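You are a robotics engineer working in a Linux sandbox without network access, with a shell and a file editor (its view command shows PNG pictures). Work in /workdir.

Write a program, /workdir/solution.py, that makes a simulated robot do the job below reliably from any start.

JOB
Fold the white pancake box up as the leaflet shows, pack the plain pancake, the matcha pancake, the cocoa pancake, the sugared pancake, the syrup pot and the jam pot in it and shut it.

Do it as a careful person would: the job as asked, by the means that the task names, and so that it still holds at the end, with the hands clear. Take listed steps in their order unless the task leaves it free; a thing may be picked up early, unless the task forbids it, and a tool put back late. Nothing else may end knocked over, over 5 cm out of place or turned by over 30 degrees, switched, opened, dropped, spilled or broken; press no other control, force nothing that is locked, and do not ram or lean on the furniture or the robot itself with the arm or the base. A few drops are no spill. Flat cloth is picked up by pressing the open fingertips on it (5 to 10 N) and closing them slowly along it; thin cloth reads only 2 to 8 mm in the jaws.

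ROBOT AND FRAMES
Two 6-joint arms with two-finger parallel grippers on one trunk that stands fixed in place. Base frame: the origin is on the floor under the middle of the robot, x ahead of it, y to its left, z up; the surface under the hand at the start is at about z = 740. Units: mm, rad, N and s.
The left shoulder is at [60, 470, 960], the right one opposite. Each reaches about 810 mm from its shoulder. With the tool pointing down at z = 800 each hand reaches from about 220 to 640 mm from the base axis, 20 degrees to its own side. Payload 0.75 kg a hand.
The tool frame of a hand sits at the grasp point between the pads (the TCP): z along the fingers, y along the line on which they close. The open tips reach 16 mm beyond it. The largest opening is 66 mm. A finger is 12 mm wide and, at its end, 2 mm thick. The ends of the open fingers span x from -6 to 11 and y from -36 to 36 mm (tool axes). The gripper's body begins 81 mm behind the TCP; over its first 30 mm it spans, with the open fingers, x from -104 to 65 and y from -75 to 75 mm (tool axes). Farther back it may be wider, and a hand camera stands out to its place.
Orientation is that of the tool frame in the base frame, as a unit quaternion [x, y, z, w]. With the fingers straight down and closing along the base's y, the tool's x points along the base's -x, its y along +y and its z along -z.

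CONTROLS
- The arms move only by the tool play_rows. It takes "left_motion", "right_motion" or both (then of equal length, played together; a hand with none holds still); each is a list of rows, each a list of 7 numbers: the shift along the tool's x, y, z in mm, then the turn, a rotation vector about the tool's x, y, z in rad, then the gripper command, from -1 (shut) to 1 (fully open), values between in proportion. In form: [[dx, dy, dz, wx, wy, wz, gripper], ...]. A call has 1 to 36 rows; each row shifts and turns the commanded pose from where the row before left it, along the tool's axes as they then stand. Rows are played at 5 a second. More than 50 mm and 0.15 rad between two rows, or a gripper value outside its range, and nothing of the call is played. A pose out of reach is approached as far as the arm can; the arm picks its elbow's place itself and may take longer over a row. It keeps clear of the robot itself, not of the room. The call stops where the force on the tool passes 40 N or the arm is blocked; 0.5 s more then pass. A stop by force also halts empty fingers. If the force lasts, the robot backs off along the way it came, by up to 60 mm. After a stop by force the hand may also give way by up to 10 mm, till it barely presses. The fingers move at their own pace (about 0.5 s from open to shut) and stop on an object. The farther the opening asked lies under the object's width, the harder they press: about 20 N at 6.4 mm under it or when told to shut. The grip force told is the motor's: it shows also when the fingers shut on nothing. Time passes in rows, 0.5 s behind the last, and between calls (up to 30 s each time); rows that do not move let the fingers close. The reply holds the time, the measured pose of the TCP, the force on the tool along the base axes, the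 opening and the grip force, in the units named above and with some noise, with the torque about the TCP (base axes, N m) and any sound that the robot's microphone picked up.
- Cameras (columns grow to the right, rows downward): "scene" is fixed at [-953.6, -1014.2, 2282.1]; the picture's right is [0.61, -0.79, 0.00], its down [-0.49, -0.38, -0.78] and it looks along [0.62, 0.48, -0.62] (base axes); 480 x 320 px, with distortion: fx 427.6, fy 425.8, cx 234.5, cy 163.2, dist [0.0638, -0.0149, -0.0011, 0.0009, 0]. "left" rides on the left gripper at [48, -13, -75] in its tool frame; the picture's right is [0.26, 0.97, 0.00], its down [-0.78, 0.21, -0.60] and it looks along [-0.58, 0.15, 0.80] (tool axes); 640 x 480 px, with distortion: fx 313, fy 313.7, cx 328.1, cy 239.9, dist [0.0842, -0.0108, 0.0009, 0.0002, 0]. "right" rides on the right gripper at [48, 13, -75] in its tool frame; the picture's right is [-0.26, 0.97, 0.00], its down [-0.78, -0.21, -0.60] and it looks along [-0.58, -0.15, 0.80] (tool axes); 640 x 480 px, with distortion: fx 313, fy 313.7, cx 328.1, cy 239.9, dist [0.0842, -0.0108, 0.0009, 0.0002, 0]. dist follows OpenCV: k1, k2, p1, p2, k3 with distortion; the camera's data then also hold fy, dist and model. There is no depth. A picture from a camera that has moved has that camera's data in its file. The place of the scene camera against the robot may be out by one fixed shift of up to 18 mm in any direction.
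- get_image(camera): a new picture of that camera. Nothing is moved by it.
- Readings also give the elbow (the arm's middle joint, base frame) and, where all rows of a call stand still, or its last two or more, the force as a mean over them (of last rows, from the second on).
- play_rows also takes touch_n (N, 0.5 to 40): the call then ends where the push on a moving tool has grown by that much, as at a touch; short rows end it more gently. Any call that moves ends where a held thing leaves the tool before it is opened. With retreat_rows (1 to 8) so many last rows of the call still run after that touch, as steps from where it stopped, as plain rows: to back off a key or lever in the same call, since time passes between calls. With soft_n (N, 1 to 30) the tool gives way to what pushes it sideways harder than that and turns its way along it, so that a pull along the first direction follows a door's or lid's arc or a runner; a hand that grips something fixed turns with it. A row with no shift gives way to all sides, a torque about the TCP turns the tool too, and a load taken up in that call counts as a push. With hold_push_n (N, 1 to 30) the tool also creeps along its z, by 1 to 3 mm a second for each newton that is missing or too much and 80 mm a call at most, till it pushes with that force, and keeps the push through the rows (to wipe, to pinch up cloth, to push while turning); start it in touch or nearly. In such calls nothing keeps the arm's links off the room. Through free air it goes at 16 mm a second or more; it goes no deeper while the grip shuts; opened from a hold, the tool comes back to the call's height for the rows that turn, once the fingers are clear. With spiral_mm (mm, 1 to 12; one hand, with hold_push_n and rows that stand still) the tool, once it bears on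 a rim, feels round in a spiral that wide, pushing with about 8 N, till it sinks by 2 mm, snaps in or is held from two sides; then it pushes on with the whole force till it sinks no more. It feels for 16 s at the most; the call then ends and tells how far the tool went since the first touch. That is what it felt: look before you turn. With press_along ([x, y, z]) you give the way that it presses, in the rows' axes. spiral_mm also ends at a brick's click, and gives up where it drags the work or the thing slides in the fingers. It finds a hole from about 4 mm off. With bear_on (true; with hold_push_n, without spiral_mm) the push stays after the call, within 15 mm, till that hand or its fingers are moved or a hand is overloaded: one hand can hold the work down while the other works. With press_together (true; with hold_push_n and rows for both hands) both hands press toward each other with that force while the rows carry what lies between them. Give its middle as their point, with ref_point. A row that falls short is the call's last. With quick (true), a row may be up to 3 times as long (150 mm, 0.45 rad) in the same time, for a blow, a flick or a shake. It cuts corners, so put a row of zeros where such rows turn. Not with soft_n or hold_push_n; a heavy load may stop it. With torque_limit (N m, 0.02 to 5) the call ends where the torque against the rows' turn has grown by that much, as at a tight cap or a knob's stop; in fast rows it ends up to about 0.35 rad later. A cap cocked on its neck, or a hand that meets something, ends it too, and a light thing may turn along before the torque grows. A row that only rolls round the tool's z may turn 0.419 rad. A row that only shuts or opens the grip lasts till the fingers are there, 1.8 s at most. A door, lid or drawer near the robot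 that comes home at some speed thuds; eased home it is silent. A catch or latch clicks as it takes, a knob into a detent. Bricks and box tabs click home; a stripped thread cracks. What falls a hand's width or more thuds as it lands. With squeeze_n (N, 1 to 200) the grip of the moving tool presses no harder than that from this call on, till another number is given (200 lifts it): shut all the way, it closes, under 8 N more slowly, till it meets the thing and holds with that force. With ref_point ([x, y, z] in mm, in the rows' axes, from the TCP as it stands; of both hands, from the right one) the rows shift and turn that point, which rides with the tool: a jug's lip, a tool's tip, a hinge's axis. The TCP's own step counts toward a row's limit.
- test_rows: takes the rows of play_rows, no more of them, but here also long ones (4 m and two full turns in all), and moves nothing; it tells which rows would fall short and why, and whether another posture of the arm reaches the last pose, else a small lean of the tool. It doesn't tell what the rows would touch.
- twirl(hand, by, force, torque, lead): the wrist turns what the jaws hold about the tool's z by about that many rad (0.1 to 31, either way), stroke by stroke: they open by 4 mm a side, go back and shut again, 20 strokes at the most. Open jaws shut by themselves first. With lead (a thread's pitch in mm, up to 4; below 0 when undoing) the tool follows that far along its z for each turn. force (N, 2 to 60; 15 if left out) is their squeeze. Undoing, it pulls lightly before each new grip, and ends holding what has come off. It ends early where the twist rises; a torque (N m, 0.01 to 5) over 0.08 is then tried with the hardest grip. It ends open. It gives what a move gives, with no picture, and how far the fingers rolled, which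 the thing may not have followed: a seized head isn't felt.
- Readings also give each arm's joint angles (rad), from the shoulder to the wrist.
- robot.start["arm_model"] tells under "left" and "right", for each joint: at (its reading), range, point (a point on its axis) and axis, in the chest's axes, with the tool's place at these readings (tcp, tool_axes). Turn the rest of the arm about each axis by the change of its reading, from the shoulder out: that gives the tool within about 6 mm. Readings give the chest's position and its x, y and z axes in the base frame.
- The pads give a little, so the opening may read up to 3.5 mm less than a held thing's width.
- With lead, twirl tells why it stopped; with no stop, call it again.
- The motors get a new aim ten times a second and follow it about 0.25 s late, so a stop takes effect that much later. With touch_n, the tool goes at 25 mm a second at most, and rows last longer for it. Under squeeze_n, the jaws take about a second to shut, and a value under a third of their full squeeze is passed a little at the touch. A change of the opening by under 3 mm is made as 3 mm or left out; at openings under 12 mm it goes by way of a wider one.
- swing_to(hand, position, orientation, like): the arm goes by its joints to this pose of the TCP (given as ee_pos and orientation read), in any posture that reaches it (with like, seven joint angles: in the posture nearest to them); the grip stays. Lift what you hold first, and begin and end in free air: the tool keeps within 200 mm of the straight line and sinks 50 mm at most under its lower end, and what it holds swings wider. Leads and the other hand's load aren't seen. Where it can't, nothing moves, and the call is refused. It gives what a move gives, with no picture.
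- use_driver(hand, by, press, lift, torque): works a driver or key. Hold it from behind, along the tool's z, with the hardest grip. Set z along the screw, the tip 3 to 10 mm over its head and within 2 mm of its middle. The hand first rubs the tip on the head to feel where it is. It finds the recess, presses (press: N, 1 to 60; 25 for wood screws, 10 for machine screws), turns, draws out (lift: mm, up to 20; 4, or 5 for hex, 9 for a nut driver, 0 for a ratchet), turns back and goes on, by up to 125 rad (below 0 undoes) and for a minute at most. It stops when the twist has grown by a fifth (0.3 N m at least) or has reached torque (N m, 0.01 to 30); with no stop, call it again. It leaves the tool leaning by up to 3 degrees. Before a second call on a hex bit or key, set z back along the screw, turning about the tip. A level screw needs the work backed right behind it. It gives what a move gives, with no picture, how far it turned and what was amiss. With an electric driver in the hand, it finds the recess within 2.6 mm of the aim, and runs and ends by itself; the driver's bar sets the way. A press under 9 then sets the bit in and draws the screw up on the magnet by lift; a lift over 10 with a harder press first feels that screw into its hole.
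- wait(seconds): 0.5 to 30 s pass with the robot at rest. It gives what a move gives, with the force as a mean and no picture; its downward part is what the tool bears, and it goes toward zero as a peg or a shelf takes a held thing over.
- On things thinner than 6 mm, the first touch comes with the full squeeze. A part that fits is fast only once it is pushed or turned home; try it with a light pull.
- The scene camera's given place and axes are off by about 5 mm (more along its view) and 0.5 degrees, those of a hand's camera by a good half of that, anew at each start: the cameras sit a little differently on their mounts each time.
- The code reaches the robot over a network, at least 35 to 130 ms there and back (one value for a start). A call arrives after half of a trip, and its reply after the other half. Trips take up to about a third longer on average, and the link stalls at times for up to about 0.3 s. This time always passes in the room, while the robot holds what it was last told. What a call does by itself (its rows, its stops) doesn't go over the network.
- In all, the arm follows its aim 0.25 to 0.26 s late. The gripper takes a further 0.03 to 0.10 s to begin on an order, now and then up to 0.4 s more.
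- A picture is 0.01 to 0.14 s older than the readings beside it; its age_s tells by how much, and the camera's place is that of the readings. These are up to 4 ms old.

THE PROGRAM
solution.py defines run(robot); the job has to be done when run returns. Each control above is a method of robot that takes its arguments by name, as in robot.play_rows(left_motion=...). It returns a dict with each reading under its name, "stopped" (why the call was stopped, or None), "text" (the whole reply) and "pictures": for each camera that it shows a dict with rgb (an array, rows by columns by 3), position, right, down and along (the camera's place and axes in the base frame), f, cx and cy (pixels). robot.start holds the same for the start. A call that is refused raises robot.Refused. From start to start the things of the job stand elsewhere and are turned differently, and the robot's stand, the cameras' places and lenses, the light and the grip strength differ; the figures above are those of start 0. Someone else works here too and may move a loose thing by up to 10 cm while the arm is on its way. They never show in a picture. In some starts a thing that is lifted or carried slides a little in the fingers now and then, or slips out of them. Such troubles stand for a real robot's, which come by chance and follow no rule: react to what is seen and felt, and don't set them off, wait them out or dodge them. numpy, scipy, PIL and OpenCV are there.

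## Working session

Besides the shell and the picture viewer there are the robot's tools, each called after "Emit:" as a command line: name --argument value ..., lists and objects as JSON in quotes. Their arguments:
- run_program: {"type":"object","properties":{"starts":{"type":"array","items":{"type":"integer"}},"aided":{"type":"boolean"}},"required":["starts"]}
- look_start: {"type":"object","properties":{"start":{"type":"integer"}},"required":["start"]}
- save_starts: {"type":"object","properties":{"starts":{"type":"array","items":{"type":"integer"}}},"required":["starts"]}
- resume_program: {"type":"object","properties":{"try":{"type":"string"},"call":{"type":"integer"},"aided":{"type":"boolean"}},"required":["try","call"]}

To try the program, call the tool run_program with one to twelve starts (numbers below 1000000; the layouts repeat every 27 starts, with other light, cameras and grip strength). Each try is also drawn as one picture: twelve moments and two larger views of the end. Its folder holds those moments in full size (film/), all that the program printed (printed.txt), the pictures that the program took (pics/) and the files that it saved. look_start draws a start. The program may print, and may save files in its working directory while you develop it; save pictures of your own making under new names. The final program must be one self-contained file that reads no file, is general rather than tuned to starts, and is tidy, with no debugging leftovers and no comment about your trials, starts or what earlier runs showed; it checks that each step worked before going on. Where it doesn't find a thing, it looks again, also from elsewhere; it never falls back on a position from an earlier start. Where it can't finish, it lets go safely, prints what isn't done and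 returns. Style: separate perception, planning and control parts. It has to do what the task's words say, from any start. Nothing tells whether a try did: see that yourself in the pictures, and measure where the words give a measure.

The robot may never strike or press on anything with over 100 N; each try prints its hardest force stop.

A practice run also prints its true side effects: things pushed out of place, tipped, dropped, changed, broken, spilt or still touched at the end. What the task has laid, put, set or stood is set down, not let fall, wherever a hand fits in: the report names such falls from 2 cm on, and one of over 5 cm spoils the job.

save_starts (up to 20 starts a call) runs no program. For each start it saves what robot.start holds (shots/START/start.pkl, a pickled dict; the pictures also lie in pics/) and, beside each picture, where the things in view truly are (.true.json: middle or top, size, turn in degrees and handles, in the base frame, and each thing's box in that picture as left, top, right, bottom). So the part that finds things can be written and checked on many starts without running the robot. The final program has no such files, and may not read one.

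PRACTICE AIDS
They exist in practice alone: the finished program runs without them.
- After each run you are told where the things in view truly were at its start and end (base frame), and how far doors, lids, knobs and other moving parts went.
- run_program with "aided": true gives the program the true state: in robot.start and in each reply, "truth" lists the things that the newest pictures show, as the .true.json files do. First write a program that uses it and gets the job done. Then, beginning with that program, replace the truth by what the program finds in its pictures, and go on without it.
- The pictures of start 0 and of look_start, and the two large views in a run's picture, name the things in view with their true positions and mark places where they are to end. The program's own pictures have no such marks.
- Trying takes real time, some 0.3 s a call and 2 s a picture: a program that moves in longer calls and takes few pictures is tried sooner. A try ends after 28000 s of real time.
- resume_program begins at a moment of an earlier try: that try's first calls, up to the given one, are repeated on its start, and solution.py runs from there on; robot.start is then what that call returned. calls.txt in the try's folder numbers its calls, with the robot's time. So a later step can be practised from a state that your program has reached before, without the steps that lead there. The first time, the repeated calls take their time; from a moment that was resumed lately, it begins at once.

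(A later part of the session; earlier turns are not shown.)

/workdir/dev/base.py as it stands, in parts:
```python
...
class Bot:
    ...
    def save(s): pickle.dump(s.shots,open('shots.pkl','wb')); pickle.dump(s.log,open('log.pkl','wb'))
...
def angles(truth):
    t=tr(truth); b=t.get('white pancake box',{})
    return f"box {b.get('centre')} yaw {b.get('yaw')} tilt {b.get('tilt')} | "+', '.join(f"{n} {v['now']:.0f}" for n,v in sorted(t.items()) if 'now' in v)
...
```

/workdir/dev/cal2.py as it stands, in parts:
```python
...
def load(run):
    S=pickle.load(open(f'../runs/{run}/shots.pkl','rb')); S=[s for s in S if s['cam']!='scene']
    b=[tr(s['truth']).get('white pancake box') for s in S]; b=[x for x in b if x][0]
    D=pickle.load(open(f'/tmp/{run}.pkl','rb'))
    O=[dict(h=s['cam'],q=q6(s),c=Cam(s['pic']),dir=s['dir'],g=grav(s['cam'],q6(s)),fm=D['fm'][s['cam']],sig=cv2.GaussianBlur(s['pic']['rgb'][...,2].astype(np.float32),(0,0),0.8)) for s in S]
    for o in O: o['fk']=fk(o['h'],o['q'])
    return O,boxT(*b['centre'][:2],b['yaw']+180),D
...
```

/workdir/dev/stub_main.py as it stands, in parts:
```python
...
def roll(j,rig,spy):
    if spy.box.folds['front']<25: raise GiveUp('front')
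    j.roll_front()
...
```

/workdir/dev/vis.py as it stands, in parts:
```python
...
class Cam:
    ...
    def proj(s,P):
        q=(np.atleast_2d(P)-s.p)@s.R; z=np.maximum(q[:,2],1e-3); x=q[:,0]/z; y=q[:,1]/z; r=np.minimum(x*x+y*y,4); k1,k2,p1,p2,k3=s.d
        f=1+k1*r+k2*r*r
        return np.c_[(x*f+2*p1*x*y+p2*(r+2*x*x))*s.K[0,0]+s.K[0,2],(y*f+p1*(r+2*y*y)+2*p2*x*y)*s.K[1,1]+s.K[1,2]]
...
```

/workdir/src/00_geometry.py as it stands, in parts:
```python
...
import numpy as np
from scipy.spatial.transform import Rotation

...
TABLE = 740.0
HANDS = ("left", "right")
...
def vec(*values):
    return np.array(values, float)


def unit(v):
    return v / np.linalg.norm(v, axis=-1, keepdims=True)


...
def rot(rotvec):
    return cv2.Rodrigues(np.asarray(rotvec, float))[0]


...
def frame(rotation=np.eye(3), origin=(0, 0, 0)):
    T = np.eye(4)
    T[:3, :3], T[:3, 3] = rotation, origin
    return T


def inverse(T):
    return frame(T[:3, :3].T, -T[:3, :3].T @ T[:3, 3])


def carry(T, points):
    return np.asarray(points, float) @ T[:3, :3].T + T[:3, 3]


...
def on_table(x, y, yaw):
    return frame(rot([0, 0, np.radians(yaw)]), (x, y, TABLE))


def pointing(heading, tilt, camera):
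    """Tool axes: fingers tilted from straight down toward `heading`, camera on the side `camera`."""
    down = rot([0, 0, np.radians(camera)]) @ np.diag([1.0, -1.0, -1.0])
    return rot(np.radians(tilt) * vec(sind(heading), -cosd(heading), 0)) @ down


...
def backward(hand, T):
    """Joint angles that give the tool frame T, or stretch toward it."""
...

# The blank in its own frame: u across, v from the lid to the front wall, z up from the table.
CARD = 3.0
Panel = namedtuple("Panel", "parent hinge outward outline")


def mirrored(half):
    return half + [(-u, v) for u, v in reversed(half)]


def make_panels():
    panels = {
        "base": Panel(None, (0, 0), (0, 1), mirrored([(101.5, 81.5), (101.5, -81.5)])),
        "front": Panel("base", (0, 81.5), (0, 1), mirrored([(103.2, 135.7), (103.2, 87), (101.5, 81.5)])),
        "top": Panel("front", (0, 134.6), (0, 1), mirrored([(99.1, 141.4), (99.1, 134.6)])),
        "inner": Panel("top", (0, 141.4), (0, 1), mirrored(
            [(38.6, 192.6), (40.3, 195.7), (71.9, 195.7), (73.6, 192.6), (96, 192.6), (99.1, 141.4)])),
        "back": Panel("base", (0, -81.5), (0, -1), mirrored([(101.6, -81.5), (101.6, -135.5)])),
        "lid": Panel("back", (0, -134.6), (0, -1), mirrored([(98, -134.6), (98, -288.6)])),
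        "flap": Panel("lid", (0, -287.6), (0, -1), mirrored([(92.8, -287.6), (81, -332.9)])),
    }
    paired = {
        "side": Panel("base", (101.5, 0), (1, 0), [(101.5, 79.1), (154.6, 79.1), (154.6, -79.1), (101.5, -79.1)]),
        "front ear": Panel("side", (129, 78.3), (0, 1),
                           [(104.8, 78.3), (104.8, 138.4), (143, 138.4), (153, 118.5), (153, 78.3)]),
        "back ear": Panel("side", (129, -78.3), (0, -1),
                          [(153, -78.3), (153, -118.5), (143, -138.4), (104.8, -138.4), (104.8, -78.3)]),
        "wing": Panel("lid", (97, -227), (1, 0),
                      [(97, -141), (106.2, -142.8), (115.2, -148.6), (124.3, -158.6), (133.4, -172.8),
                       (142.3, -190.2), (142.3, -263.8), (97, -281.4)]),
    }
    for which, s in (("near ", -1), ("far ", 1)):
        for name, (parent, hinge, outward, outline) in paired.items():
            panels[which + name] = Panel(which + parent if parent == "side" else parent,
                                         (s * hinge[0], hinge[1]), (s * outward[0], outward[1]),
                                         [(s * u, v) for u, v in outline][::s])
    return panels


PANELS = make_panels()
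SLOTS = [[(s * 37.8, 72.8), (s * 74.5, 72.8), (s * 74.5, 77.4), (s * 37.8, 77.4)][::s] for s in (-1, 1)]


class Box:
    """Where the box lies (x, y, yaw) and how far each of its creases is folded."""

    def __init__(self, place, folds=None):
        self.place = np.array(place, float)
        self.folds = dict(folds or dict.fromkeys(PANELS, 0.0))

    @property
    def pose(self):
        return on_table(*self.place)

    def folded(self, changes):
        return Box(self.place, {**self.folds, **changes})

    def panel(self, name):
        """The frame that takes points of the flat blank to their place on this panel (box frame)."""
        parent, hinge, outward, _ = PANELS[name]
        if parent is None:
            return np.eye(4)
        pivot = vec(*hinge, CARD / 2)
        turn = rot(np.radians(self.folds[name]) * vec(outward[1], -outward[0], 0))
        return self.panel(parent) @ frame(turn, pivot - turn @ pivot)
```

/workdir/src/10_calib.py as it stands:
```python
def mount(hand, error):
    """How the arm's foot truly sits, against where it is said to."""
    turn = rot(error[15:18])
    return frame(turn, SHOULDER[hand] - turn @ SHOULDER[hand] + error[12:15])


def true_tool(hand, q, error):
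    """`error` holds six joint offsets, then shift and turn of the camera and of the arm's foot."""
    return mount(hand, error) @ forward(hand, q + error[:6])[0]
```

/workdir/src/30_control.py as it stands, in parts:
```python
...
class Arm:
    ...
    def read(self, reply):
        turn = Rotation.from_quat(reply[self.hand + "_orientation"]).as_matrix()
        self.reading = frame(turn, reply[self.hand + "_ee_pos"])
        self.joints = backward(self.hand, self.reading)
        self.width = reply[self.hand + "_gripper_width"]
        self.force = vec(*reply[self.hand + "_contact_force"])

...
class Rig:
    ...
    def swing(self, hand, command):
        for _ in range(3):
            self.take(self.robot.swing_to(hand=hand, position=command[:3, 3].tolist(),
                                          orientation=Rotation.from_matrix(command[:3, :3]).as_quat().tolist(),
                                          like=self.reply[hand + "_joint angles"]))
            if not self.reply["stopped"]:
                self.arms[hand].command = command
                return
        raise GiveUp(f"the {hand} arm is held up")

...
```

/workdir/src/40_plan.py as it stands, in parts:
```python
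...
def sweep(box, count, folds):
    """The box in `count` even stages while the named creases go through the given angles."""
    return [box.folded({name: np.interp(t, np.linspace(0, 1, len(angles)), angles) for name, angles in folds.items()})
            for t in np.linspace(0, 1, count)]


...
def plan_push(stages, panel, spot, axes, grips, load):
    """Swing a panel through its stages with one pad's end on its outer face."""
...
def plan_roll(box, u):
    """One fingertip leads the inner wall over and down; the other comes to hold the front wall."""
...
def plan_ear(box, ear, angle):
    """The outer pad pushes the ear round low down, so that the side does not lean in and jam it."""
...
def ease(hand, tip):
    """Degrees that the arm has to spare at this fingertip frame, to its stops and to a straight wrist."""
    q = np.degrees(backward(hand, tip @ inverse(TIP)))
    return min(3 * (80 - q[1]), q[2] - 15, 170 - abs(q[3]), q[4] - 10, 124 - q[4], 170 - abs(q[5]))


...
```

View /tmp/a.png

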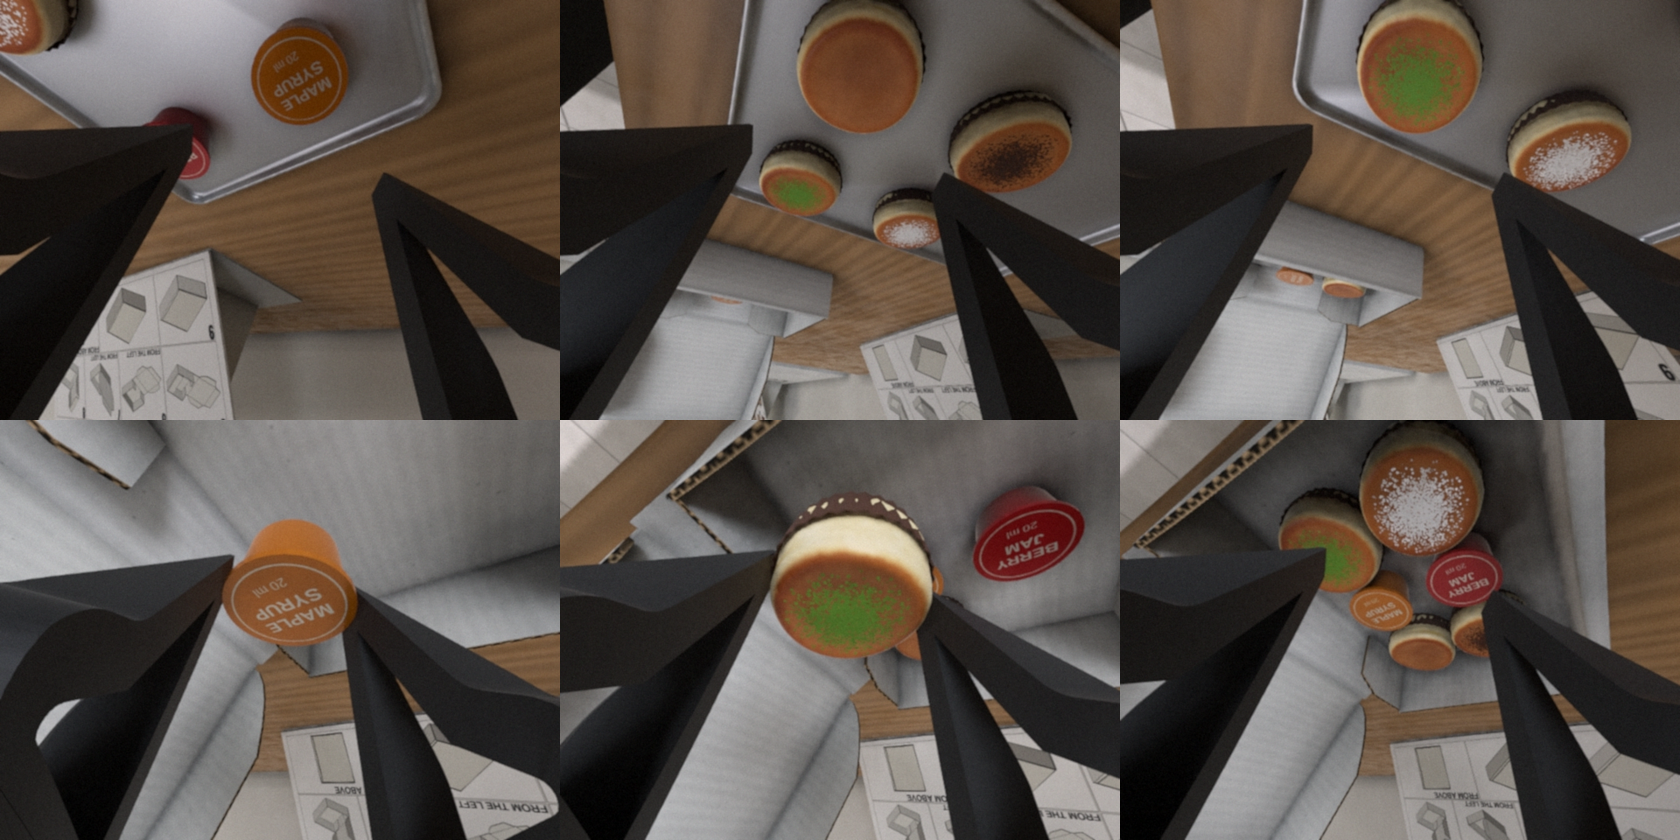

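```bash
cd /workdir; cat > dev/views.py <<'P'
import pickle
def views(run):
    V=[]
    with open(f'/workdir/runs/{run}/views.pkl','rb') as f:
        while True:
            try: V.append(pickle.load(f))
            except EOFError: return V
P
ls runs/046_start5/pics | tr '\n' ' '; cd dev; python3 - <<'P'
from x import *
from views import views
from vis import Cam
from PIL import Image
V=views('051_start5'); v=V[0]; c=Cam(v['pic']); T=v['reading']
# pad plane of the +y finger
X,Z=np.meshgrid(np.arange(50,-50,-.25),np.arange(-80,20,.25),indexing='ij')
out=[]
for k in (0,1):
    v=V[k]; c=Cam(v['pic']); T=v['reading']
    uv=c.proj(carry(T,np.c_[X.ravel(),np.full(X.size,v['width']/2),Z.ravel()])).reshape(*X.shape,2).astype(np.float32)
    im=cv2.remap(v['pic']['rgb'],uv[...,0],uv[...,1],1); im=(255*(im/255.)**.5).astype(np.uint8); im[::40]=(0,255,255); im[:,::40]=(0,255,255); out.append(im)
a=np.hstack(out+[np.zeros((400,480,3),np.uint8)])
g=lambda im:(255*(im/255.)**.5).astype(np.uint8)
b=np.hstack([g(V[1]['pic']['rgb']),g(np.array(Image.open('/workdir/runs/046_start5/pics/204_left.png').convert('RGB')))])
Image.fromarray(np.vstack([b,a])).save('/tmp/a.png'); print(V[1]['width'])
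P
```

```text
163_scene.json 163_scene.png 166_right.json 166_right.png 168_scene.json 168_scene.png 172_scene.json 172_scene.png 175_right.json 175_right.png 177_right.json 177_right.png 179_right.json 179_right.png 183_scene.json 183_scene.png 190_left.json 190_left.png 192_left.json 192_left.png 194_left.json 194_left.png 196_left.json 196_left.png 198_left.json 198_left.png 202_scene.json 202_scene.png 204_left.json 204_left.png 205_right.json 205_right.png 206_scene.json 206_scene.png 40.1
```

View /tmp/a.png

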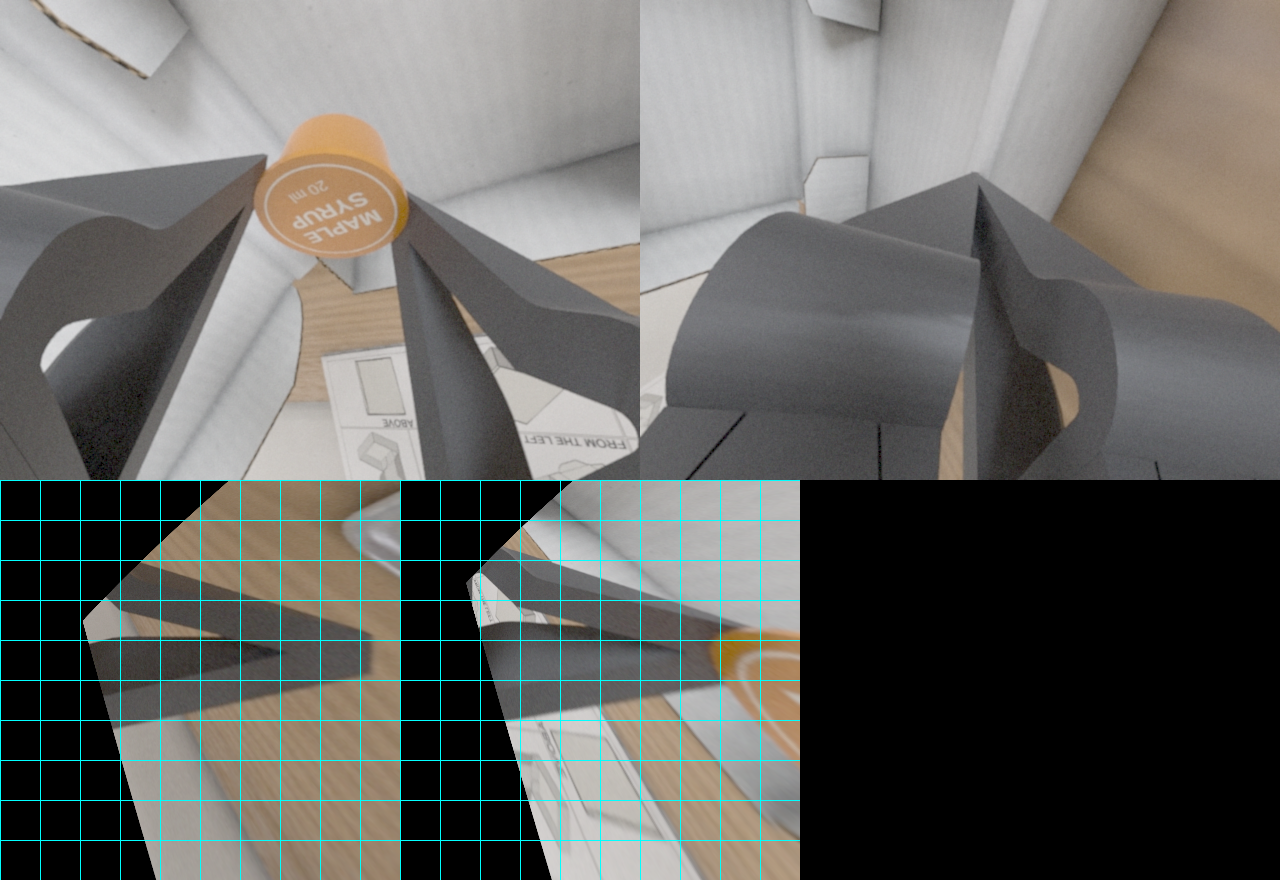

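```bash
cd /workdir; python3 - <<'P'
s=open('src/00_geometry.py').read()
s=s.replace('''mirrored(
            [(38.6, 192.6), (40.3, 195.7), (71.9, 195.7), (73.6, 192.6), (96, 192.6), (99.1, 141.4)])),''','''mirrored([(96, 192.6), (99.1, 141.4)])),''')
s=s.replace('''\n\nclass Box:''','''TABS = [[(s * 38.6, 192.6), (s * 40.3, 195.7), (s * 71.9, 195.7), (s * 73.6, 192.6)] for s in (-1, 1)]\n\n\nclass Box:''')
s=s.replace("(s * 37.8, 77.4)][::s]","(s * 37.8, 77.4)]").replace("for u, v in outline][::s])","for u, v in outline])")
c=open('src/10_calib.py').read()
s=s.replace('''\n\n# The blank in its own frame''',c.rstrip('\n')+'''\n\n\n# The blank in its own frame''')
open('src/00_geometry.py','w').write(s)
P
rm src/10_calib.py; cat > src/20_see.py <<'P'


# ======================================================================================
# Perception
# ======================================================================================

def camera_frame(picture):
    axes = Rotation.from_matrix(np.c_[picture["right"], picture["down"], picture["along"]])
    return frame(axes.as_matrix(), picture["position"])


def warmth(rgb):
    return np.log(rgb[..., 0] / rgb[..., 2])


class View:
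    """A hand camera's picture, with the fingers blanked out, and the joint angles it was taken at."""

    def __init__(self, hand, picture, eye, opening):
        self.hand, self.eye = hand, eye
        self.joints = backward(hand, camera_frame(picture) @ inverse(eye))
        self.focal = vec(picture["f"], picture.get("fy", picture["f"]))
        self.centre = vec(picture["cx"], picture["cy"])
        self.dist = vec(*picture.get("dist", np.zeros(5)))
        self.rgb = cv2.GaussianBlur(picture["rgb"].astype(np.float32), (0, 0), 0.7) + 4
        self.rgb[self.fingers(opening)] = np.nan

    def fingers(self, opening):
        height, width = self.rgb.shape[:2]
        pixels = np.stack(np.meshgrid(np.arange(4, width, 8), np.arange(4, height, 8)), -1)
        x, y, z = carry(self.eye, self.rays(pixels)[..., None, :] * np.arange(24, 130, 2)[:, None]).T
        back, out = 16 - z, abs(y) - opening / 2
        ridge = 11 + 0.33 * back + 0.5 * np.clip(back - 48, 0, 14) - 0.25 * out
        inside = (back > -2) & (out > -2.5) & (out < 5 + 0.55 * back) & (x > -3 - 0.22 * back) & (x < ridge)
        return cv2.resize(np.uint8(inside.any(0).T) * 255, (width, height)) > 0

    def camera(self, error):
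        eye = frame(rot(error[9:12]) @ self.eye[:3, :3], self.eye[:3, 3] + error[6:9])
        return true_tool(self.hand, self.joints, error) @ eye

    def rays(self, pixels):
        flat = ((pixels - self.centre) / self.focal).reshape(-1, 1, 2)
        flat = cv2.undistortPoints(flat, np.eye(3), self.dist)[:, 0]
        return unit(np.c_[flat, np.ones(len(flat))]).reshape(*pixels.shape[:-1], 3)

    def project(self, points):
        """Pixels of points given in the camera's frame."""
        x, y = np.moveaxis(np.clip(points[..., :2] / np.maximum(points[..., 2:], 1), -1.7, 1.7), -1, 0)
        k1, k2, p1, p2, k3 = self.dist
        r = x * x + y * y
        radial = 1 + r * (k1 + r * (k2 + r * k3))
        radial = np.where(r < 2.5, radial, 1)
        return np.stack([x * radial + 2 * p1 * x * y + p2 * (r + 2 * x * x),
                         y * radial + 2 * p2 * x * y + p1 * (r + 2 * y * y)], -1) * self.focal + self.centre

    def colours(self, pixels):
        """Colours at a grid of pixels; NaN where nothing is seen."""
        return cv2.remap(self.rgb, np.float32(pixels), None, cv2.INTER_LINEAR, borderValue=(np.nan,) * 3)

    def colours_at(self, error, points):
        return self.colours(self.project(carry(inverse(self.camera(error)), points)))


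# ---- The box's edges: white faces against brown cut edges and the brown table ----------------

NOTHING, FACE, CUT = range(3)
Slab = namedtuple("Slab", "panel normals offsets kinds")
Matches = namedtuple("Matches", "panels points normals targets tried")


def sides_of(outline):
    corners = np.array(outline, float)
    return list(zip(corners, np.roll(corners, -1, 0)))


def make_slab(name, outline):
    creases = [p for key, p in PANELS.items() if p.parent and name in (key, p.parent)]
    planes = [(0, 0, 1, CARD, FACE), (0, 0, -1, 0, FACE)]
    for a, b in sides_of(outline):
        normal = unit(vec(b[1] - a[1], a[0] - b[0]))
        normal *= np.sign(normal @ (a - np.mean(outline, 0)))
        creased = any(abs(((a + b) / 2 - p.hinge) @ p.outward) < 1.5 for p in creases)
        planes.append((*normal, 0, normal @ a, FACE if creased else CUT))
    planes = np.array(planes)
    return Slab(name, planes[:, :3], planes[:, 3], planes[:, 4])


def make_rims(shapes):
    """For each panel, points along its outline on both faces, each with a neighbour along the outline."""
    rims = {name: [] for name in PANELS}
    for name, outline in shapes:
        for a, b in sides_of(outline):
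            count = int(np.linalg.norm(b - a) / 8)
            for t in (np.arange(count) + 0.5) / max(count, 1):
                point = a + t * (b - a)
                rims[name] += [[(*point, z), (*(point + unit(b - a)), z)] for z in (0, CARD)]
    return {name: np.array(points) for name, points in rims.items()}


SHAPES = [(name, panel.outline) for name, panel in PANELS.items()] + [("inner", tab) for tab in TABS]
SLABS = [make_slab(*shape) for shape in SHAPES]
RIMS = make_rims(SHAPES + [("base", slot) for slot in SLOTS])


def trace(box, origin, rays):
    """What each ray meets first, and how far off (box frame)."""
    kinds, depths = np.full(len(rays), NOTHING), np.full(len(rays), np.inf)
    for slab in SLABS:
        T = box.panel(slab.panel)
        normals = slab.normals @ T[:3, :3].T
        slopes = normals @ rays.T + 1e-12
        cuts = (slab.offsets + normals @ (T[:3, 3] - origin))[:, None] / slopes
        entries = np.where(slopes < 0, cuts, -np.inf)
        entry = entries.max(0)
        hit = (entry > 0) & (entry < depths) & (entry < np.where(slopes > 0, cuts, np.inf).min(0))
        depths[hit], kinds[hit] = entry[hit], slab.kinds[entries[:, hit].argmax(0)]
    u, v, z = (origin + rays * np.minimum(depths, 1e4)[:, None]).T
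    (u0, v0), _, (u1, v1), _ = SLOTS[1]
    kinds[(abs(u) > u0) & (abs(u) < u1) & (v > v0) & (v < v1) & (abs(z - CARD) < 0.01)] = CUT
    return kinds, depths


def placed(box, panels, points):
    """Points of the flat blank, each on its panel, in the box's frame."""
    out = np.empty(points.shape)
    for name in set(panels):
        out[panels == name] = carry(box.panel(name), points[panels == name])
    return out


def expected_edges(view, camera, box, names):
    """The rim points at which the picture should turn from white to brown, and which way it does."""
    panels = np.concatenate([[name] * len(RIMS[name]) for name in names])
    pairs = np.concatenate([RIMS[name] for name in names])
    eye = inverse(box.pose) @ camera
    local = carry(inverse(eye), placed(box, panels, pairs))
    pixels, beside = np.moveaxis(view.project(local), 1, 0)
    normals = unit((beside - pixels)[:, ::-1] * (1, -1) + 1e-9)
    keep = np.flatnonzero(np.isfinite(view.colours(pixels[None])[0, :, 0]))
    if len(keep):
        probes = pixels[keep, None] + normals[keep, None] * vec(-4, -1.5, -0.1, 0.1, 1.5, 4)[:, None]
        kinds, depths = trace(box, eye[:3, 3], view.rays(probes).reshape(-1, 3) @ eye[:3, :3].T)
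        white = kinds.reshape(-1, 6) == FACE
        falling = white[:, :3].all(1) & ~white[:, 3:5].any(1)
        rising = white[:, 3:].all(1) & ~white[:, 1:3].any(1)
        normals[keep[rising]] *= -1
        bare = depths.reshape(-1, 6)[:, 2:4].min(1) > np.linalg.norm(local[keep, 0], axis=1) - 3
        keep = keep[(falling | rising) & bare]
    return panels[keep], pairs[keep, 0], normals[keep], pixels[keep]


def match_edges(view, camera, box, reach, names=PANELS):
    """Look for each expected edge within `reach` pixels."""
    panels, points, normals, pixels = expected_edges(view, camera, box, names)
    if not len(points):
        return Matches(panels, points, normals, pixels, 0)
    step = max(0.5, reach / 30)
    offsets = np.arange(-round(reach / step) - 4, round(reach / step) + 5) * step
    rgb = view.colours(pixels[:, None] + normals[:, None] * offsets[:, None])
    mean = (rgb[:, :-2] + rgb[:, 1:-1] + rgb[:, 2:]) / 3
    inner, outer = mean[:, :-4], mean[:, 4:]
    drop = np.nan_to_num(inner[..., 2] - outer[..., 2])
    browner = (warmth(outer) - warmth(inner) > 0.1) & (drop > 0.15 * inner[..., 2])
    peaks = (drop[:, 1:-1] >= drop[:, :-2]) & (drop[:, 1:-1] > drop[:, 2:]) & browner[:, 1:-1]
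    merit = peaks * drop[:, 1:-1] * (1 - 0.4 * abs(offsets[4:-4]) / reach)
    found = np.flatnonzero(peaks.any(1))
    best = merit[found].argmax(1)
    before, at, after = (drop[found, best + k] for k in range(3))
    shift = offsets[4:-4][best] + step * (after - before) / (2 * (2 * at - before - after))
    return Matches(panels[found], points[found], normals[found], pixels[found] + normals[found] * shift[:, None],
                   len(points))


def misfit(view, camera, box, matches):
    local = carry(inverse(camera) @ box.pose, placed(box, matches.panels, matches.points))
    return ((view.project(local) - matches.targets) * matches.normals).sum(1)


def fit_edges(views, model, start, information, reaches):
    """Fit the numbers from which `model` makes a view's camera and the box, from coarse to fine.

    Gives the numbers, how well they are known, and for each view the share of edges that were found.
    """
    x = start.copy()
    for reach in reaches:
        hessian, slope, shares = information.copy(), information @ (x - start), []
        for view in views:
            matches = match_edges(view, *model(x, view), reach)
            shares.append(len(matches.points) / max(matches.tried, 10))
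            if len(matches.points) < 5:
                continue
            errors = misfit(view, *model(x, view), matches)
            jacobian = np.array([misfit(view, *model(x + nudge, view), matches) - errors
                                 for nudge in 1e-4 * np.eye(len(x))]) / 1e-4
            weights = 1 / (1 + (4 * errors / reach) ** 2) / max(1, reach / 3) ** 2
            hessian += (jacobian * weights) @ jacobian.T
            slope += (jacobian * weights) @ errors
        x -= np.linalg.solve(hessian, slope)
    return x, hessian, np.array(shares)


class Calibration:
    """What is known of both arms' errors, learnt from pictures of the flat blank."""

    def __init__(self):
        spread = np.r_[np.radians([3] * 6), [4] * 3, np.radians([0.5] * 3), [5] * 3, np.radians([1] * 3)]
        self.errors = {hand: np.zeros(18) for hand in HANDS}
        self.information = np.diag(np.tile(spread, 2) ** -2.0)

    def learn(self, views, box, reaches):
        """Fit the errors and the blank's place. None, with nothing learnt, if the pictures disagree."""
        def model(x, view):
            return view.camera(x[3:].reshape(2, 18)[HANDS.index(view.hand)]), Box(x[:3])

        start = np.r_[box.place, self.errors["left"], self.errors["right"]]
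        x, hessian, shares = fit_edges(views, model, start, block_diag(np.eye(3) / 50**2, self.information), reaches)
        self.shares = shares
        for hand in HANDS:
            if np.percentile([share for share, view in zip(shares, views) if view.hand == hand], 30) < 0.6:
                return None
        self.errors = dict(zip(HANDS, x[3:].reshape(2, 18)))
        self.information = np.linalg.inv(np.linalg.inv(hessian)[3:, 3:])
        return Box(x[:3])


def family(name):
    """A panel and all that hangs on it."""
    return [name] + [member for key, panel in PANELS.items() if panel.parent == name for member in family(key)]


def evidence(view, camera, box, names, reach):
    matches = match_edges(view, camera, box, reach, names)
    return len(matches.points) - 0.45 * matches.tried


def find_fold(view, error, box, name, angles):
    """The box with one crease at whichever of the angles shows best."""
    camera = view.camera(error)
    scores = [evidence(view, camera, box.folded({name: angle}), family(name), 3.5) for angle in angles]
    return box.folded({name: angles[np.argmax(np.convolve(scores, (1, 2, 1), "same"))]})


def follow_box(view, error, box, slack, reaches):
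    """Fit the box's place, and the creases in `slack` within about that many degrees."""
    def model(x, _):
        return camera, Box(x[:3], {**box.folds, **dict(zip(slack, x[3:]))})

    camera = view.camera(error)
    start = vec(*box.place, *(box.folds[name] for name in slack))
    x, _, shares = fit_edges([view], model, start, np.diag(vec(10, 10, 3, *slack.values()) ** -2), reaches)
    return model(x, view)[1], shares[0]


# ---- The table from above ---------------------------------------------------------------------

CELL = 5.0
GRID = np.stack(np.meshgrid(np.arange(100, 800, CELL), np.arange(-700, 600, CELL), [TABLE + CARD], indexing="ij"), -1)[:, :, 0]


def map_table(views, errors):
    """For each view and cell of the table: -1 for wood, 1 for something pale, NaN if unseen."""
    layers = []
    for hand in HANDS:
        rgb = np.array([view.colours_at(errors[hand], GRID) for view in views if view.hand == hand])
        tone = warmth(rgb)
        tone[~(rgb.max(-1) > 0.45 * np.nanmedian(rgb[..., 0]))] = np.nan
        pale, wood = np.nanpercentile(tone, (8, 80))
        layers += list(np.sign((pale + wood) / 2 - tone))
    return np.array(layers)


def footprint(place, corner, shape):
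    """The flat blank drawn into a grid of cells that begins at `corner`."""
    image = np.zeros(shape, np.uint8)
    for panel in PANELS.values():
        points = carry(on_table(*place), [(*point, 0) for point in panel.outline])[:, :2]
        cv2.fillPoly(image, [np.int32(np.round((points - corner) / CELL))[:, ::-1]], 1)
    return image


def disc(radius):
    return cv2.getStructuringElement(cv2.MORPH_ELLIPSE, (2 * radius + 1,) * 2)


def find_blank(layers):
    """Roughly where the flat blank lies: pale within its outline, wood around it."""
    half = 80
    seen = np.pad(np.float32(np.nansum(layers, 0) / (np.isfinite(layers).sum(0) + 0.5)), half)
    best = (-np.inf, None)
    for yaw in range(-180, 180, 3):
        inside = footprint((0, 0, yaw), -half * CELL, (2 * half + 1,) * 2)
        around = cv2.dilate(inside, disc(8)) - inside
        scores = cv2.matchTemplate(seen, np.float32(inside / inside.sum() - around / around.sum()), cv2.TM_CCORR)
        cell = np.unravel_index(scores.argmax(), scores.shape)
        best = max(best, (scores[cell], (*GRID[cell][:2], yaw)))
    return Box(best[1])


def find_obstacles(layers, box):
    """Places on the table (x, y) that are neither wood nor the blank."""
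    taken = np.uint8((layers > 0).any(0) & ((layers < 0).sum(0) < 0.4 * np.isfinite(layers).sum(0)))
    taken[cv2.dilate(footprint(box.place, GRID[0, 0, :2], taken.shape), disc(2)) > 0] = 0
    return GRID[cv2.morphologyEx(taken, cv2.MORPH_OPEN, disc(1)) > 0][:, :2]
P
sed -i 's/^from scipy.spatial.transform/from scipy.linalg import block_diag\nfrom scipy.spatial.transform/' src/00_geometry.py
cat > dev/t2.py <<'P'
from x import *
import time
from PIL import Image
def reading(r,h): return frame(Rotation.from_quat(r[h+'_orientation']).as_matrix(),r[h+'_ee_pos'])
def load(n):
    st=pickle.load(open(f'/workdir/shots/{n}/start.pkl','rb')); eye={h:inverse(reading(st,h))@camera_frame(st['pictures'][h]) for h in HANDS}
    S=[s for s in pickle.load(open(f'/workdir/runs/024_start{n}/shots.pkl','rb')) if s['cam']!='scene']
    return [View(s['cam'],s['pic'],eye[s['cam']],66) for s in S],S,st
def deg(e): e=e.copy(); e[:6]*=57.3; e[9:12]*=57.3; e[15:]*=57.3; return e
if __name__=='__main__':
  ims=[]
  for n in (5,1):
    V,S,st=load(n); print(st['left_orientation'],st['left_ee_pos'],V[0].eye[:3,3],V[-1].eye[:3,3]); c=Calibration(); t=time.time()
    sub=V[:4]+V[-4:]
    L=map_table(sub,c.errors); b=find_blank(L); print(b.place,time.time()-t)
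    b=c.learn(sub,b,(60,45,30,20,12,8,5,3,3)); print(b and b.place,c.shares,time.time()-t); [print(deg(e)) for e in c.errors.values()]
    b=c.learn(V[4:-4],b,(12,6,3,3)); print(b and b.place,c.shares,time.time()-t); [print(deg(e)) for e in c.errors.values()]
    for k in (3,-2):
        v=V[k]; im=S[k]['pic']['rgb'].copy(); im[np.isnan(v.rgb[...,0]),2]=140; m=match_edges(v,v.camera(c.errors[v.hand]),b,3)
        for p in m.targets: cv2.circle(im,tuple(p.round().astype(int)),2,(0,255,0),-1)
        ims.append(im)
  Image.fromarray(np.vstack([np.hstack(ims[:2]),np.hstack(ims[2:])])).save('/tmp/a.png')
P
cd dev; python3 t2.py
```

```text
[0.0, 1.0, 0.001, -0.004] [354.9, 349.5, 1024.4] [ 48.2  12.7 -74.7] [ 48.5 -12.6 -74.4]
[420. -85.   6.] 0.2051377296447754
[429.7 -82.8   6.3] [1.  0.8 1.  1.  0.8 1.  0.9 0.9] 1.4303312301635742
[ 0.2  0.9  0.1  0.7 -0.7 -0.4 -2.5  1.4  3.7  0.2  0.1 -0.   0.1 -1.5  0.5 -0.2 -0.8  0. ]
[ 0.5  0.1  0.7 -1.  -3.   1.4  1.1  1.  -3.2 -0.2 -0.1  0.  -0.2  1.5  1.  -0.  -0.5  0.1]
[429.1 -82.9   6.3] [1.  0.9 0.8 0.8 0.9 0.8 1.  0.9 0.8 0.8 1.  1.  0.8 0.8 0.9 1.  0.8 1.  1.  0.9 1.  0.9 1.  1.  0.8 0.8 0.8 0.8 1.  0.9 0.9 0.7 0.8 0.8 0.7 1.  0.9 0.8 0.8 0.9 1.  0.8 0.8 0.8 0.7 0.8 1.  0.8] 4.825521230697632
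[ 0.1  0.6  0.2  0.8 -0.8 -0.5 -2.3  0.7  4.1  0.2  0.  -0.1  0.1 -0.9  0.9  0.  -0.6 -0. ]
[ 0.6  0.2  0.4 -1.  -2.9  1.4  1.4  0.6 -3.8 -0.2 -0.1  0.  -0.2  0.9  1.1 -0.1 -0.4  0.1]
[0.001, 1.0, 0.002, -0.004] [405.5, 386.0, 976.0] [ 48.2  12.1 -74.7] [ 49.7 -12.8 -73.6]
[ 435. -100.  -15.] 0.21129989624023438
[ 434.4 -113.2  -16.7] [1. 1. 1. 1. 1. 1. 1. 1.] 1.703787088394165
[ 0.4 -0.4  0.  -0.8 -1.4  1.1 -3.9  0.1 -2.3 -0.  -0.5  0.   0.1  0.2  0.3 -0.1  0.3  0. ]
[ 0.5  0.2  0.1 -1.  -2.   2.5 -0.   2.1  0.7  0.6 -0.2  0.  -0.1 -0.1  0.2 -0.2 -0.4  0.1]
[ 434.3 -114.   -16.8] [0.9 1.  0.9 0.9 1.  0.9 1.  0.8 1.  1.  0.9 0.9 1.  1.  0.8 0.8 0.9 1.  0.8 1.  0.9 1.  1.  0.9 1.  1.  1.  0.9 1.  1.  0.9 1.  0.9 0.9 1.  0.8 1.  0.9 0.9 1.  1.  0.9 1.  1.  1.  1.  0.9 0.9] 5.439750909805298
[ 0.3 -0.4 -0.  -0.8 -1.4  1.1 -3.9  0.1 -2.5  0.  -0.5  0.   0.4 -0.  -0.4 -0.1  0.3  0. ]
[ 0.2  0.2  0.1 -1.1 -1.9  2.5  0.1  2.6  0.7  0.6 -0.2  0.1 -0.4  0.2  0.4 -0.2 -0.3  0.2]
```

View /tmp/a.png

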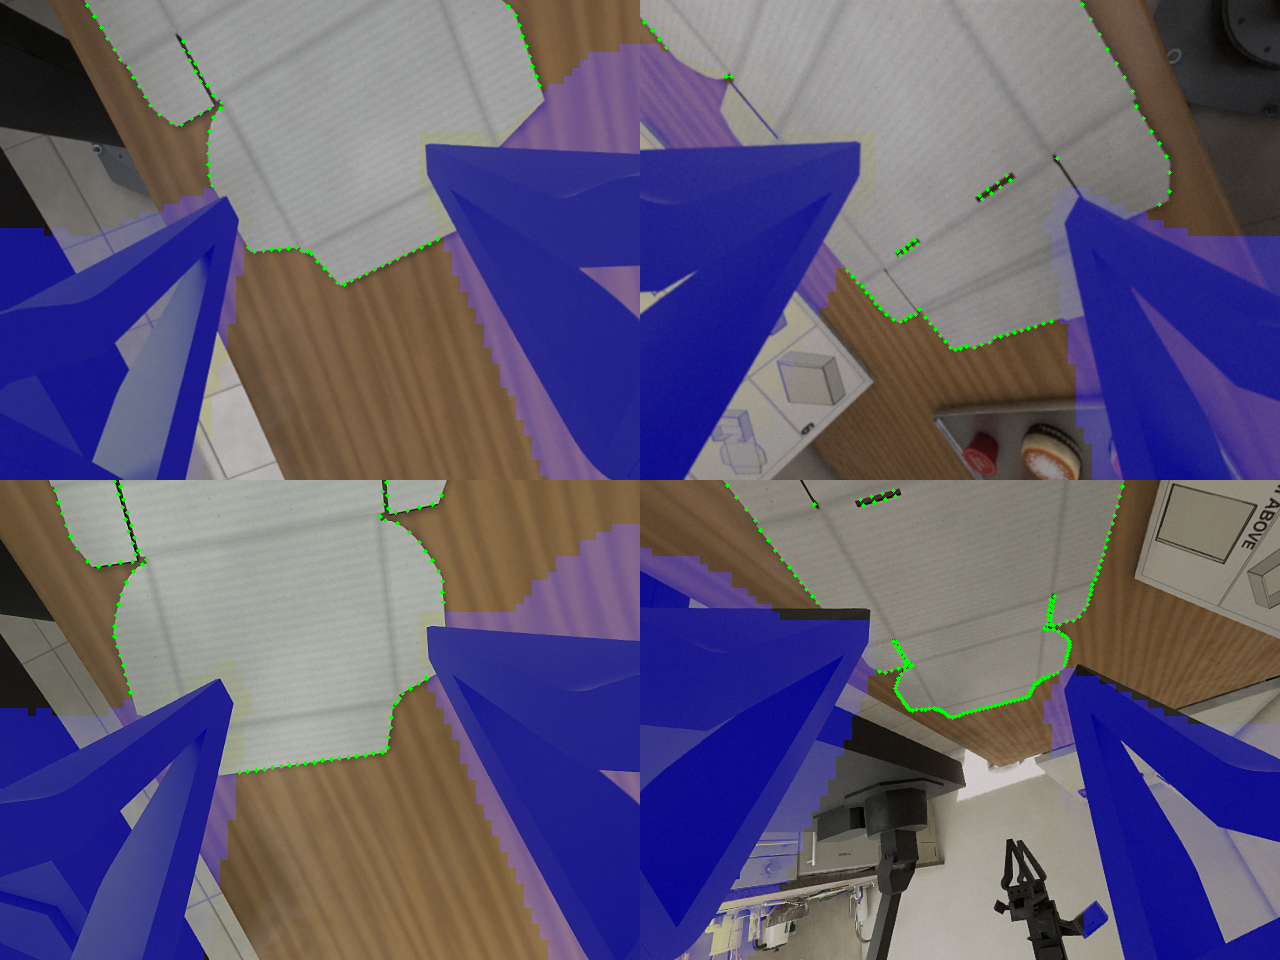

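```bash
cd /workdir/dev; cat > t3.py <<'P'
from t2 import *
V,S,st=load(5); proto={'right':V[0],'left':V[-1]}
rng=np.random.default_rng(0)
def info(h,tip,place):
    v=proto[h]; v.joints=backward(h,tip@inverse(TIP)); x=np.r_[place,np.zeros(18)]; model=lambda x:(v.camera(x[3:]),Box(x[:3]))
    m=Matches(*expected_edges(v,*model(x),PANELS),0)
    if len(m.points)<25: return None
    J=np.array([misfit(v,*model(x+n),m) for n in 1e-4*np.eye(21)])/1e-4
    c,b=model(x); K=np.array([misfit(v,c@frame(rot(n[3:]*.0012),n[:3]*.3),b,m) for n in np.eye(6)])
    return J@J.T-J@K.T@np.linalg.inv(K@K.T+np.eye(6))@K@J.T
def sens(h,place,rel):
    W={'right':[((-130,-20,5),(0,8,96)),((130,-20,5),(180,8,84)),((100,-120,12),(90,30,-90)),((-100,-120,12),(90,30,-90)),((-30,50,60),(90,46,180))],
       'left':[((100,120,12),(-90,40,90)),((-100,120,12),(-90,40,90)),((20,190,5),(-90,25,180)),((0,77,8),(0,22,180)),((-30,150,60),(0,10,180)),((30,400,12),(-45,10,135)),((20,80,12),(-45,18,135))]}[h]
    G=[]
    for p,a in W:
        q=backward(h,way(Box((390,-130,0)),p,pointing(*a)).pose@inverse(TIP)); x=np.r_[place,np.zeros(18)]
        f=lambda x:(inverse(on_table(*x[:3]))@true_tool(h,q,x[3:])@TIP)[:3,3]
        G.append(np.array([f(x+n)-f(x) for n in 1e-4*np.eye(21)]).T/1e-4)
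    return np.vstack(G)
prior=block_diag(np.eye(3)/50**2,Calibration().information[:18,:18])
for h in HANDS:
  for tag,places,zs,N in (('survey',[(356,-38,17),(469,-175,-13),(421,-189,-38),(434,-145,33),(341,-123,-13)],(180,320),4),('fine',[(390,-130,0)],(110,230),6)):
    C=[]
    while len(C)<350:
        p=np.round([rng.uniform(280,460),rng.uniform(-440,40) if h=='right' else rng.uniform(-120,200),rng.uniform(*zs)],-1)
        a=(rng.integers(-12,12)*15,rng.integers(0,5)*10,rng.integers(-12,12)*15); T=frame(pointing(*a),p+(0,0,TABLE))
        if ease(h,T)<10 or carry(T,(0,0,-216))[0]>470: continue
        I=[]
        for pl in places:
            I.append(info(h,T,pl))
            if I[-1] is None: break
        else: C.append((p,a,I,np.degrees(backward(h,T@inverse(TIP)))))
    G=[sens(h,pl,0) for pl in places]
    cost=lambda sel:np.mean([np.trace(g@np.linalg.solve(prior+sum(C[i][2][k] for i in sel),g.T))/len(g) for k,g in enumerate(G)])**.5
    sel=list(range(N))
    for it in range(3*N): sel[it%N]=min(range(len(C)),key=lambda i:cost(sel[:it%N]+[i]+sel[it%N+1:]))
    print(h,tag,'rms %.2f'%cost(sel),'random %.2f'%cost(range(N)))
    for i in sorted(sel,key=lambda i:C[i][3][5]): print('  ',tuple(map(int,(*C[i][0],*C[i][1]))),C[i][3].round())
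P
python3 t3.py; python3 - <<'P'
import pickle,numpy as np
S=[pickle.load(open(f'/workdir/shots/{n}/start.pkl','rb')) for n in range(27)]
for h in('left','right'):
    a=np.array([s[h+'_ee_pos'] for s in S]); print(a.min(0),a.max(0))
a=np.array([s['chest position'] for s in S]); print(a.min(0),a.max(0))
P
```

```text
left survey rms 0.66 random 1.63
   (360, -10, 210, -135, 30, 165) [-47.  56.  32. -30.  90. -32.]
   (310, -60, 180, -45, 30, 45) [-69.  41.  66.  16.  47.  57.]
   (310, 70, 190, 45, 40, 15) [-73.  48.  55.  35.  97.  90.]
   (420, 190, 260, -90, 30, 30) [-26.  20.  82. -29.  67. 133.]
left fine rms 0.39 random 0.93
   (290, -90, 130, -90, 40, -150) [-61.  45.  73. -37.  31. -64.]
   (290, 40, 120, 45, 40, 105) [-76.  59.  49.  34.  94.  -5.]
   (340, 120, 130, -30, 40, 0) [-61.  21. 114.  65.  21.  62.]
   (370, 200, 170, -135, 40, 90) [-23.  35.  81. -37.  83.  78.]
   (360, 80, 120, 105, 20, -30) [-55.  59.  41.   7.  99. 154.]
   (460, -40, 120, -90, 30, -15) [-45.  62.  39. -24.  59. 159.]
right survey rms 0.57 random 2.20
   (430, -380, 200, -90, 40, -30) [  32.   31.   82.  -33.   91. -111.]
   (390, -410, 200, 105, 30, -135) [ -7.  17.  97.  28.  79. -61.]
   (300, -40, 180, -15, 30, -180) [ 73.  39.  68. -31.  74.  82.]
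   (330, -100, 220, 75, 30, 90) [ 47.  15.  97.  20.  43. 126.]
right fine rms 0.32 random 0.71
   (440, -50, 200, -30, 40, 15) [  62.   56.   40.  -40.   87. -130.]
   (400, -100, 150, 120, 40, -75) [ 32.  43.  72.  43.  70. -90.]
   (280, -420, 130, 75, 40, -180) [-24.   2. 138.  48.  59. -57.]
   (310, -280, 110, -105, 40, -180) [ 48.  40.  87. -17.  90.  54.]
   (320, -160, 170, 30, 40, -135) [ 60.   8. 120. -51.  24.  57.]
   (400, -220, 130, 90, 40, 75) [ 18.  26. 106.  55.  49.  85.]
[310.4 232.5 976. ] [ 450.7  467.1 1073. ]
[284.  -78.4 944.9] [ 353.8   51.5 1069.5]
[-2.000e-01 -2.000e-01  9.598e+02] [2.000e-01 2.000e-01 9.601e+02]
```

```bash
cd /workdir/dev; cat > t4.py <<'P'
from t2 import *
V,S,st=load(5); v=V[-1]
def cover(a):
    T=frame(pointing(*a[3:]),vec(*a[:3])+(0,0,TABLE)); v.joints=backward('left',T@inverse(TIP))
    G=GRID+(0,0,26); ok=np.isfinite(v.colours_at(np.zeros(18),G)[...,0]); c=v.camera(np.zeros(18))[:3,3]; d=G-c
    ok&=np.hypot(d[...,0],d[...,1])<1.1*-d[...,2]
    return cv2.erode(np.uint8(ok),disc(5))[R]>0,ease('left',T)
R=(GRID[...,0]>260)&(GRID[...,0]<680)&(GRID[...,1]>80)&(GRID[...,1]<500)
rng=np.random.default_rng(0); C=[]
while len(C)<900:
    a=(rng.integers(28,50)*10,rng.integers(10,48)*10,rng.integers(22,33)*10,rng.integers(-12,12)*15,rng.integers(0,4)*10,rng.integers(6,19)*15); m,e=cover(a)
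    if e>10: C.append((a,m))
for N in (3,4):
    sel=list(range(N)); cost=lambda s:(0.25**sum(C[i][1]*1 for i in s)).mean()
    for it in range(4*N): sel[it%N]=min(range(len(C)),key=lambda i:cost(sel[:it%N]+[i]+sel[it%N+1:]))
    n=sum(C[i][1]*1 for i in sel); print([tuple(map(int,C[i][0])) for i in sel],(n>0).mean(),(n>1).mean())
def e(h,ws): return '%3.0f'%min(ease(h,w.pose) for w in ws)
for pl in [(395,-130,0),(390,-130,0),(390,-150,0),(375,-150,0),(380,-150,6),(365,-130,0)]:
    b=Box(pl); r,t=plan_roll(b,0)
    print(pl,'ear',e('left',plan_ear(b,'far front ear',152)),e('left',plan_ear(b,'near front ear',152)),e('right',plan_ear(b,'far back ear',152)),e('right',plan_ear(b,'near back ear',152)),'roll',e('left',r+t),
      'hold',e('left',[way(b,(0,35,5),pointing(-85,35,95))]),'pinch',e('left',[way(b,(0,66,8),pointing(0,22,180))]),
      'right',e('left',plan_push(sweep(b,4,{'far side':(50,82)}),'far side',(144,60),pointing(-70,45,110),0,1)))
P
python3 t4.py
```

```text
[(420, 400, 300, -135, 30, 165), (470, 200, 300, -60, 30, 255), (300, 390, 320, 135, 10, 105)] 0.9846131514007839 0.7784874437509073
[(390, 280, 300, -165, 20, 150), (340, 270, 320, -135, 10, 195), (470, 200, 300, -60, 30, 255), (300, 390, 320, 135, 10, 105)] 0.9982580926114095 0.9348236318769052
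(395, -130, 0) ear  14   6  16  14 roll  23 hold  25 pinch   2 right  16
(390, -130, 0) ear  13   5  15  14 roll  23 hold  24 pinch   5 right  18
(390, -150, 0) ear  14   4  16  15 roll  23 hold  22 pinch -33 right   6
(375, -150, 0) ear  13   3  14  15 roll  21 hold  24 pinch -16 right  16
(380, -150, 6) ear   8  -3  19  19 roll  15 hold  21 pinch -33 right  11
(365, -130, 0) ear  10   4  13  13 roll  20 hold  20 pinch  16 right  14
```

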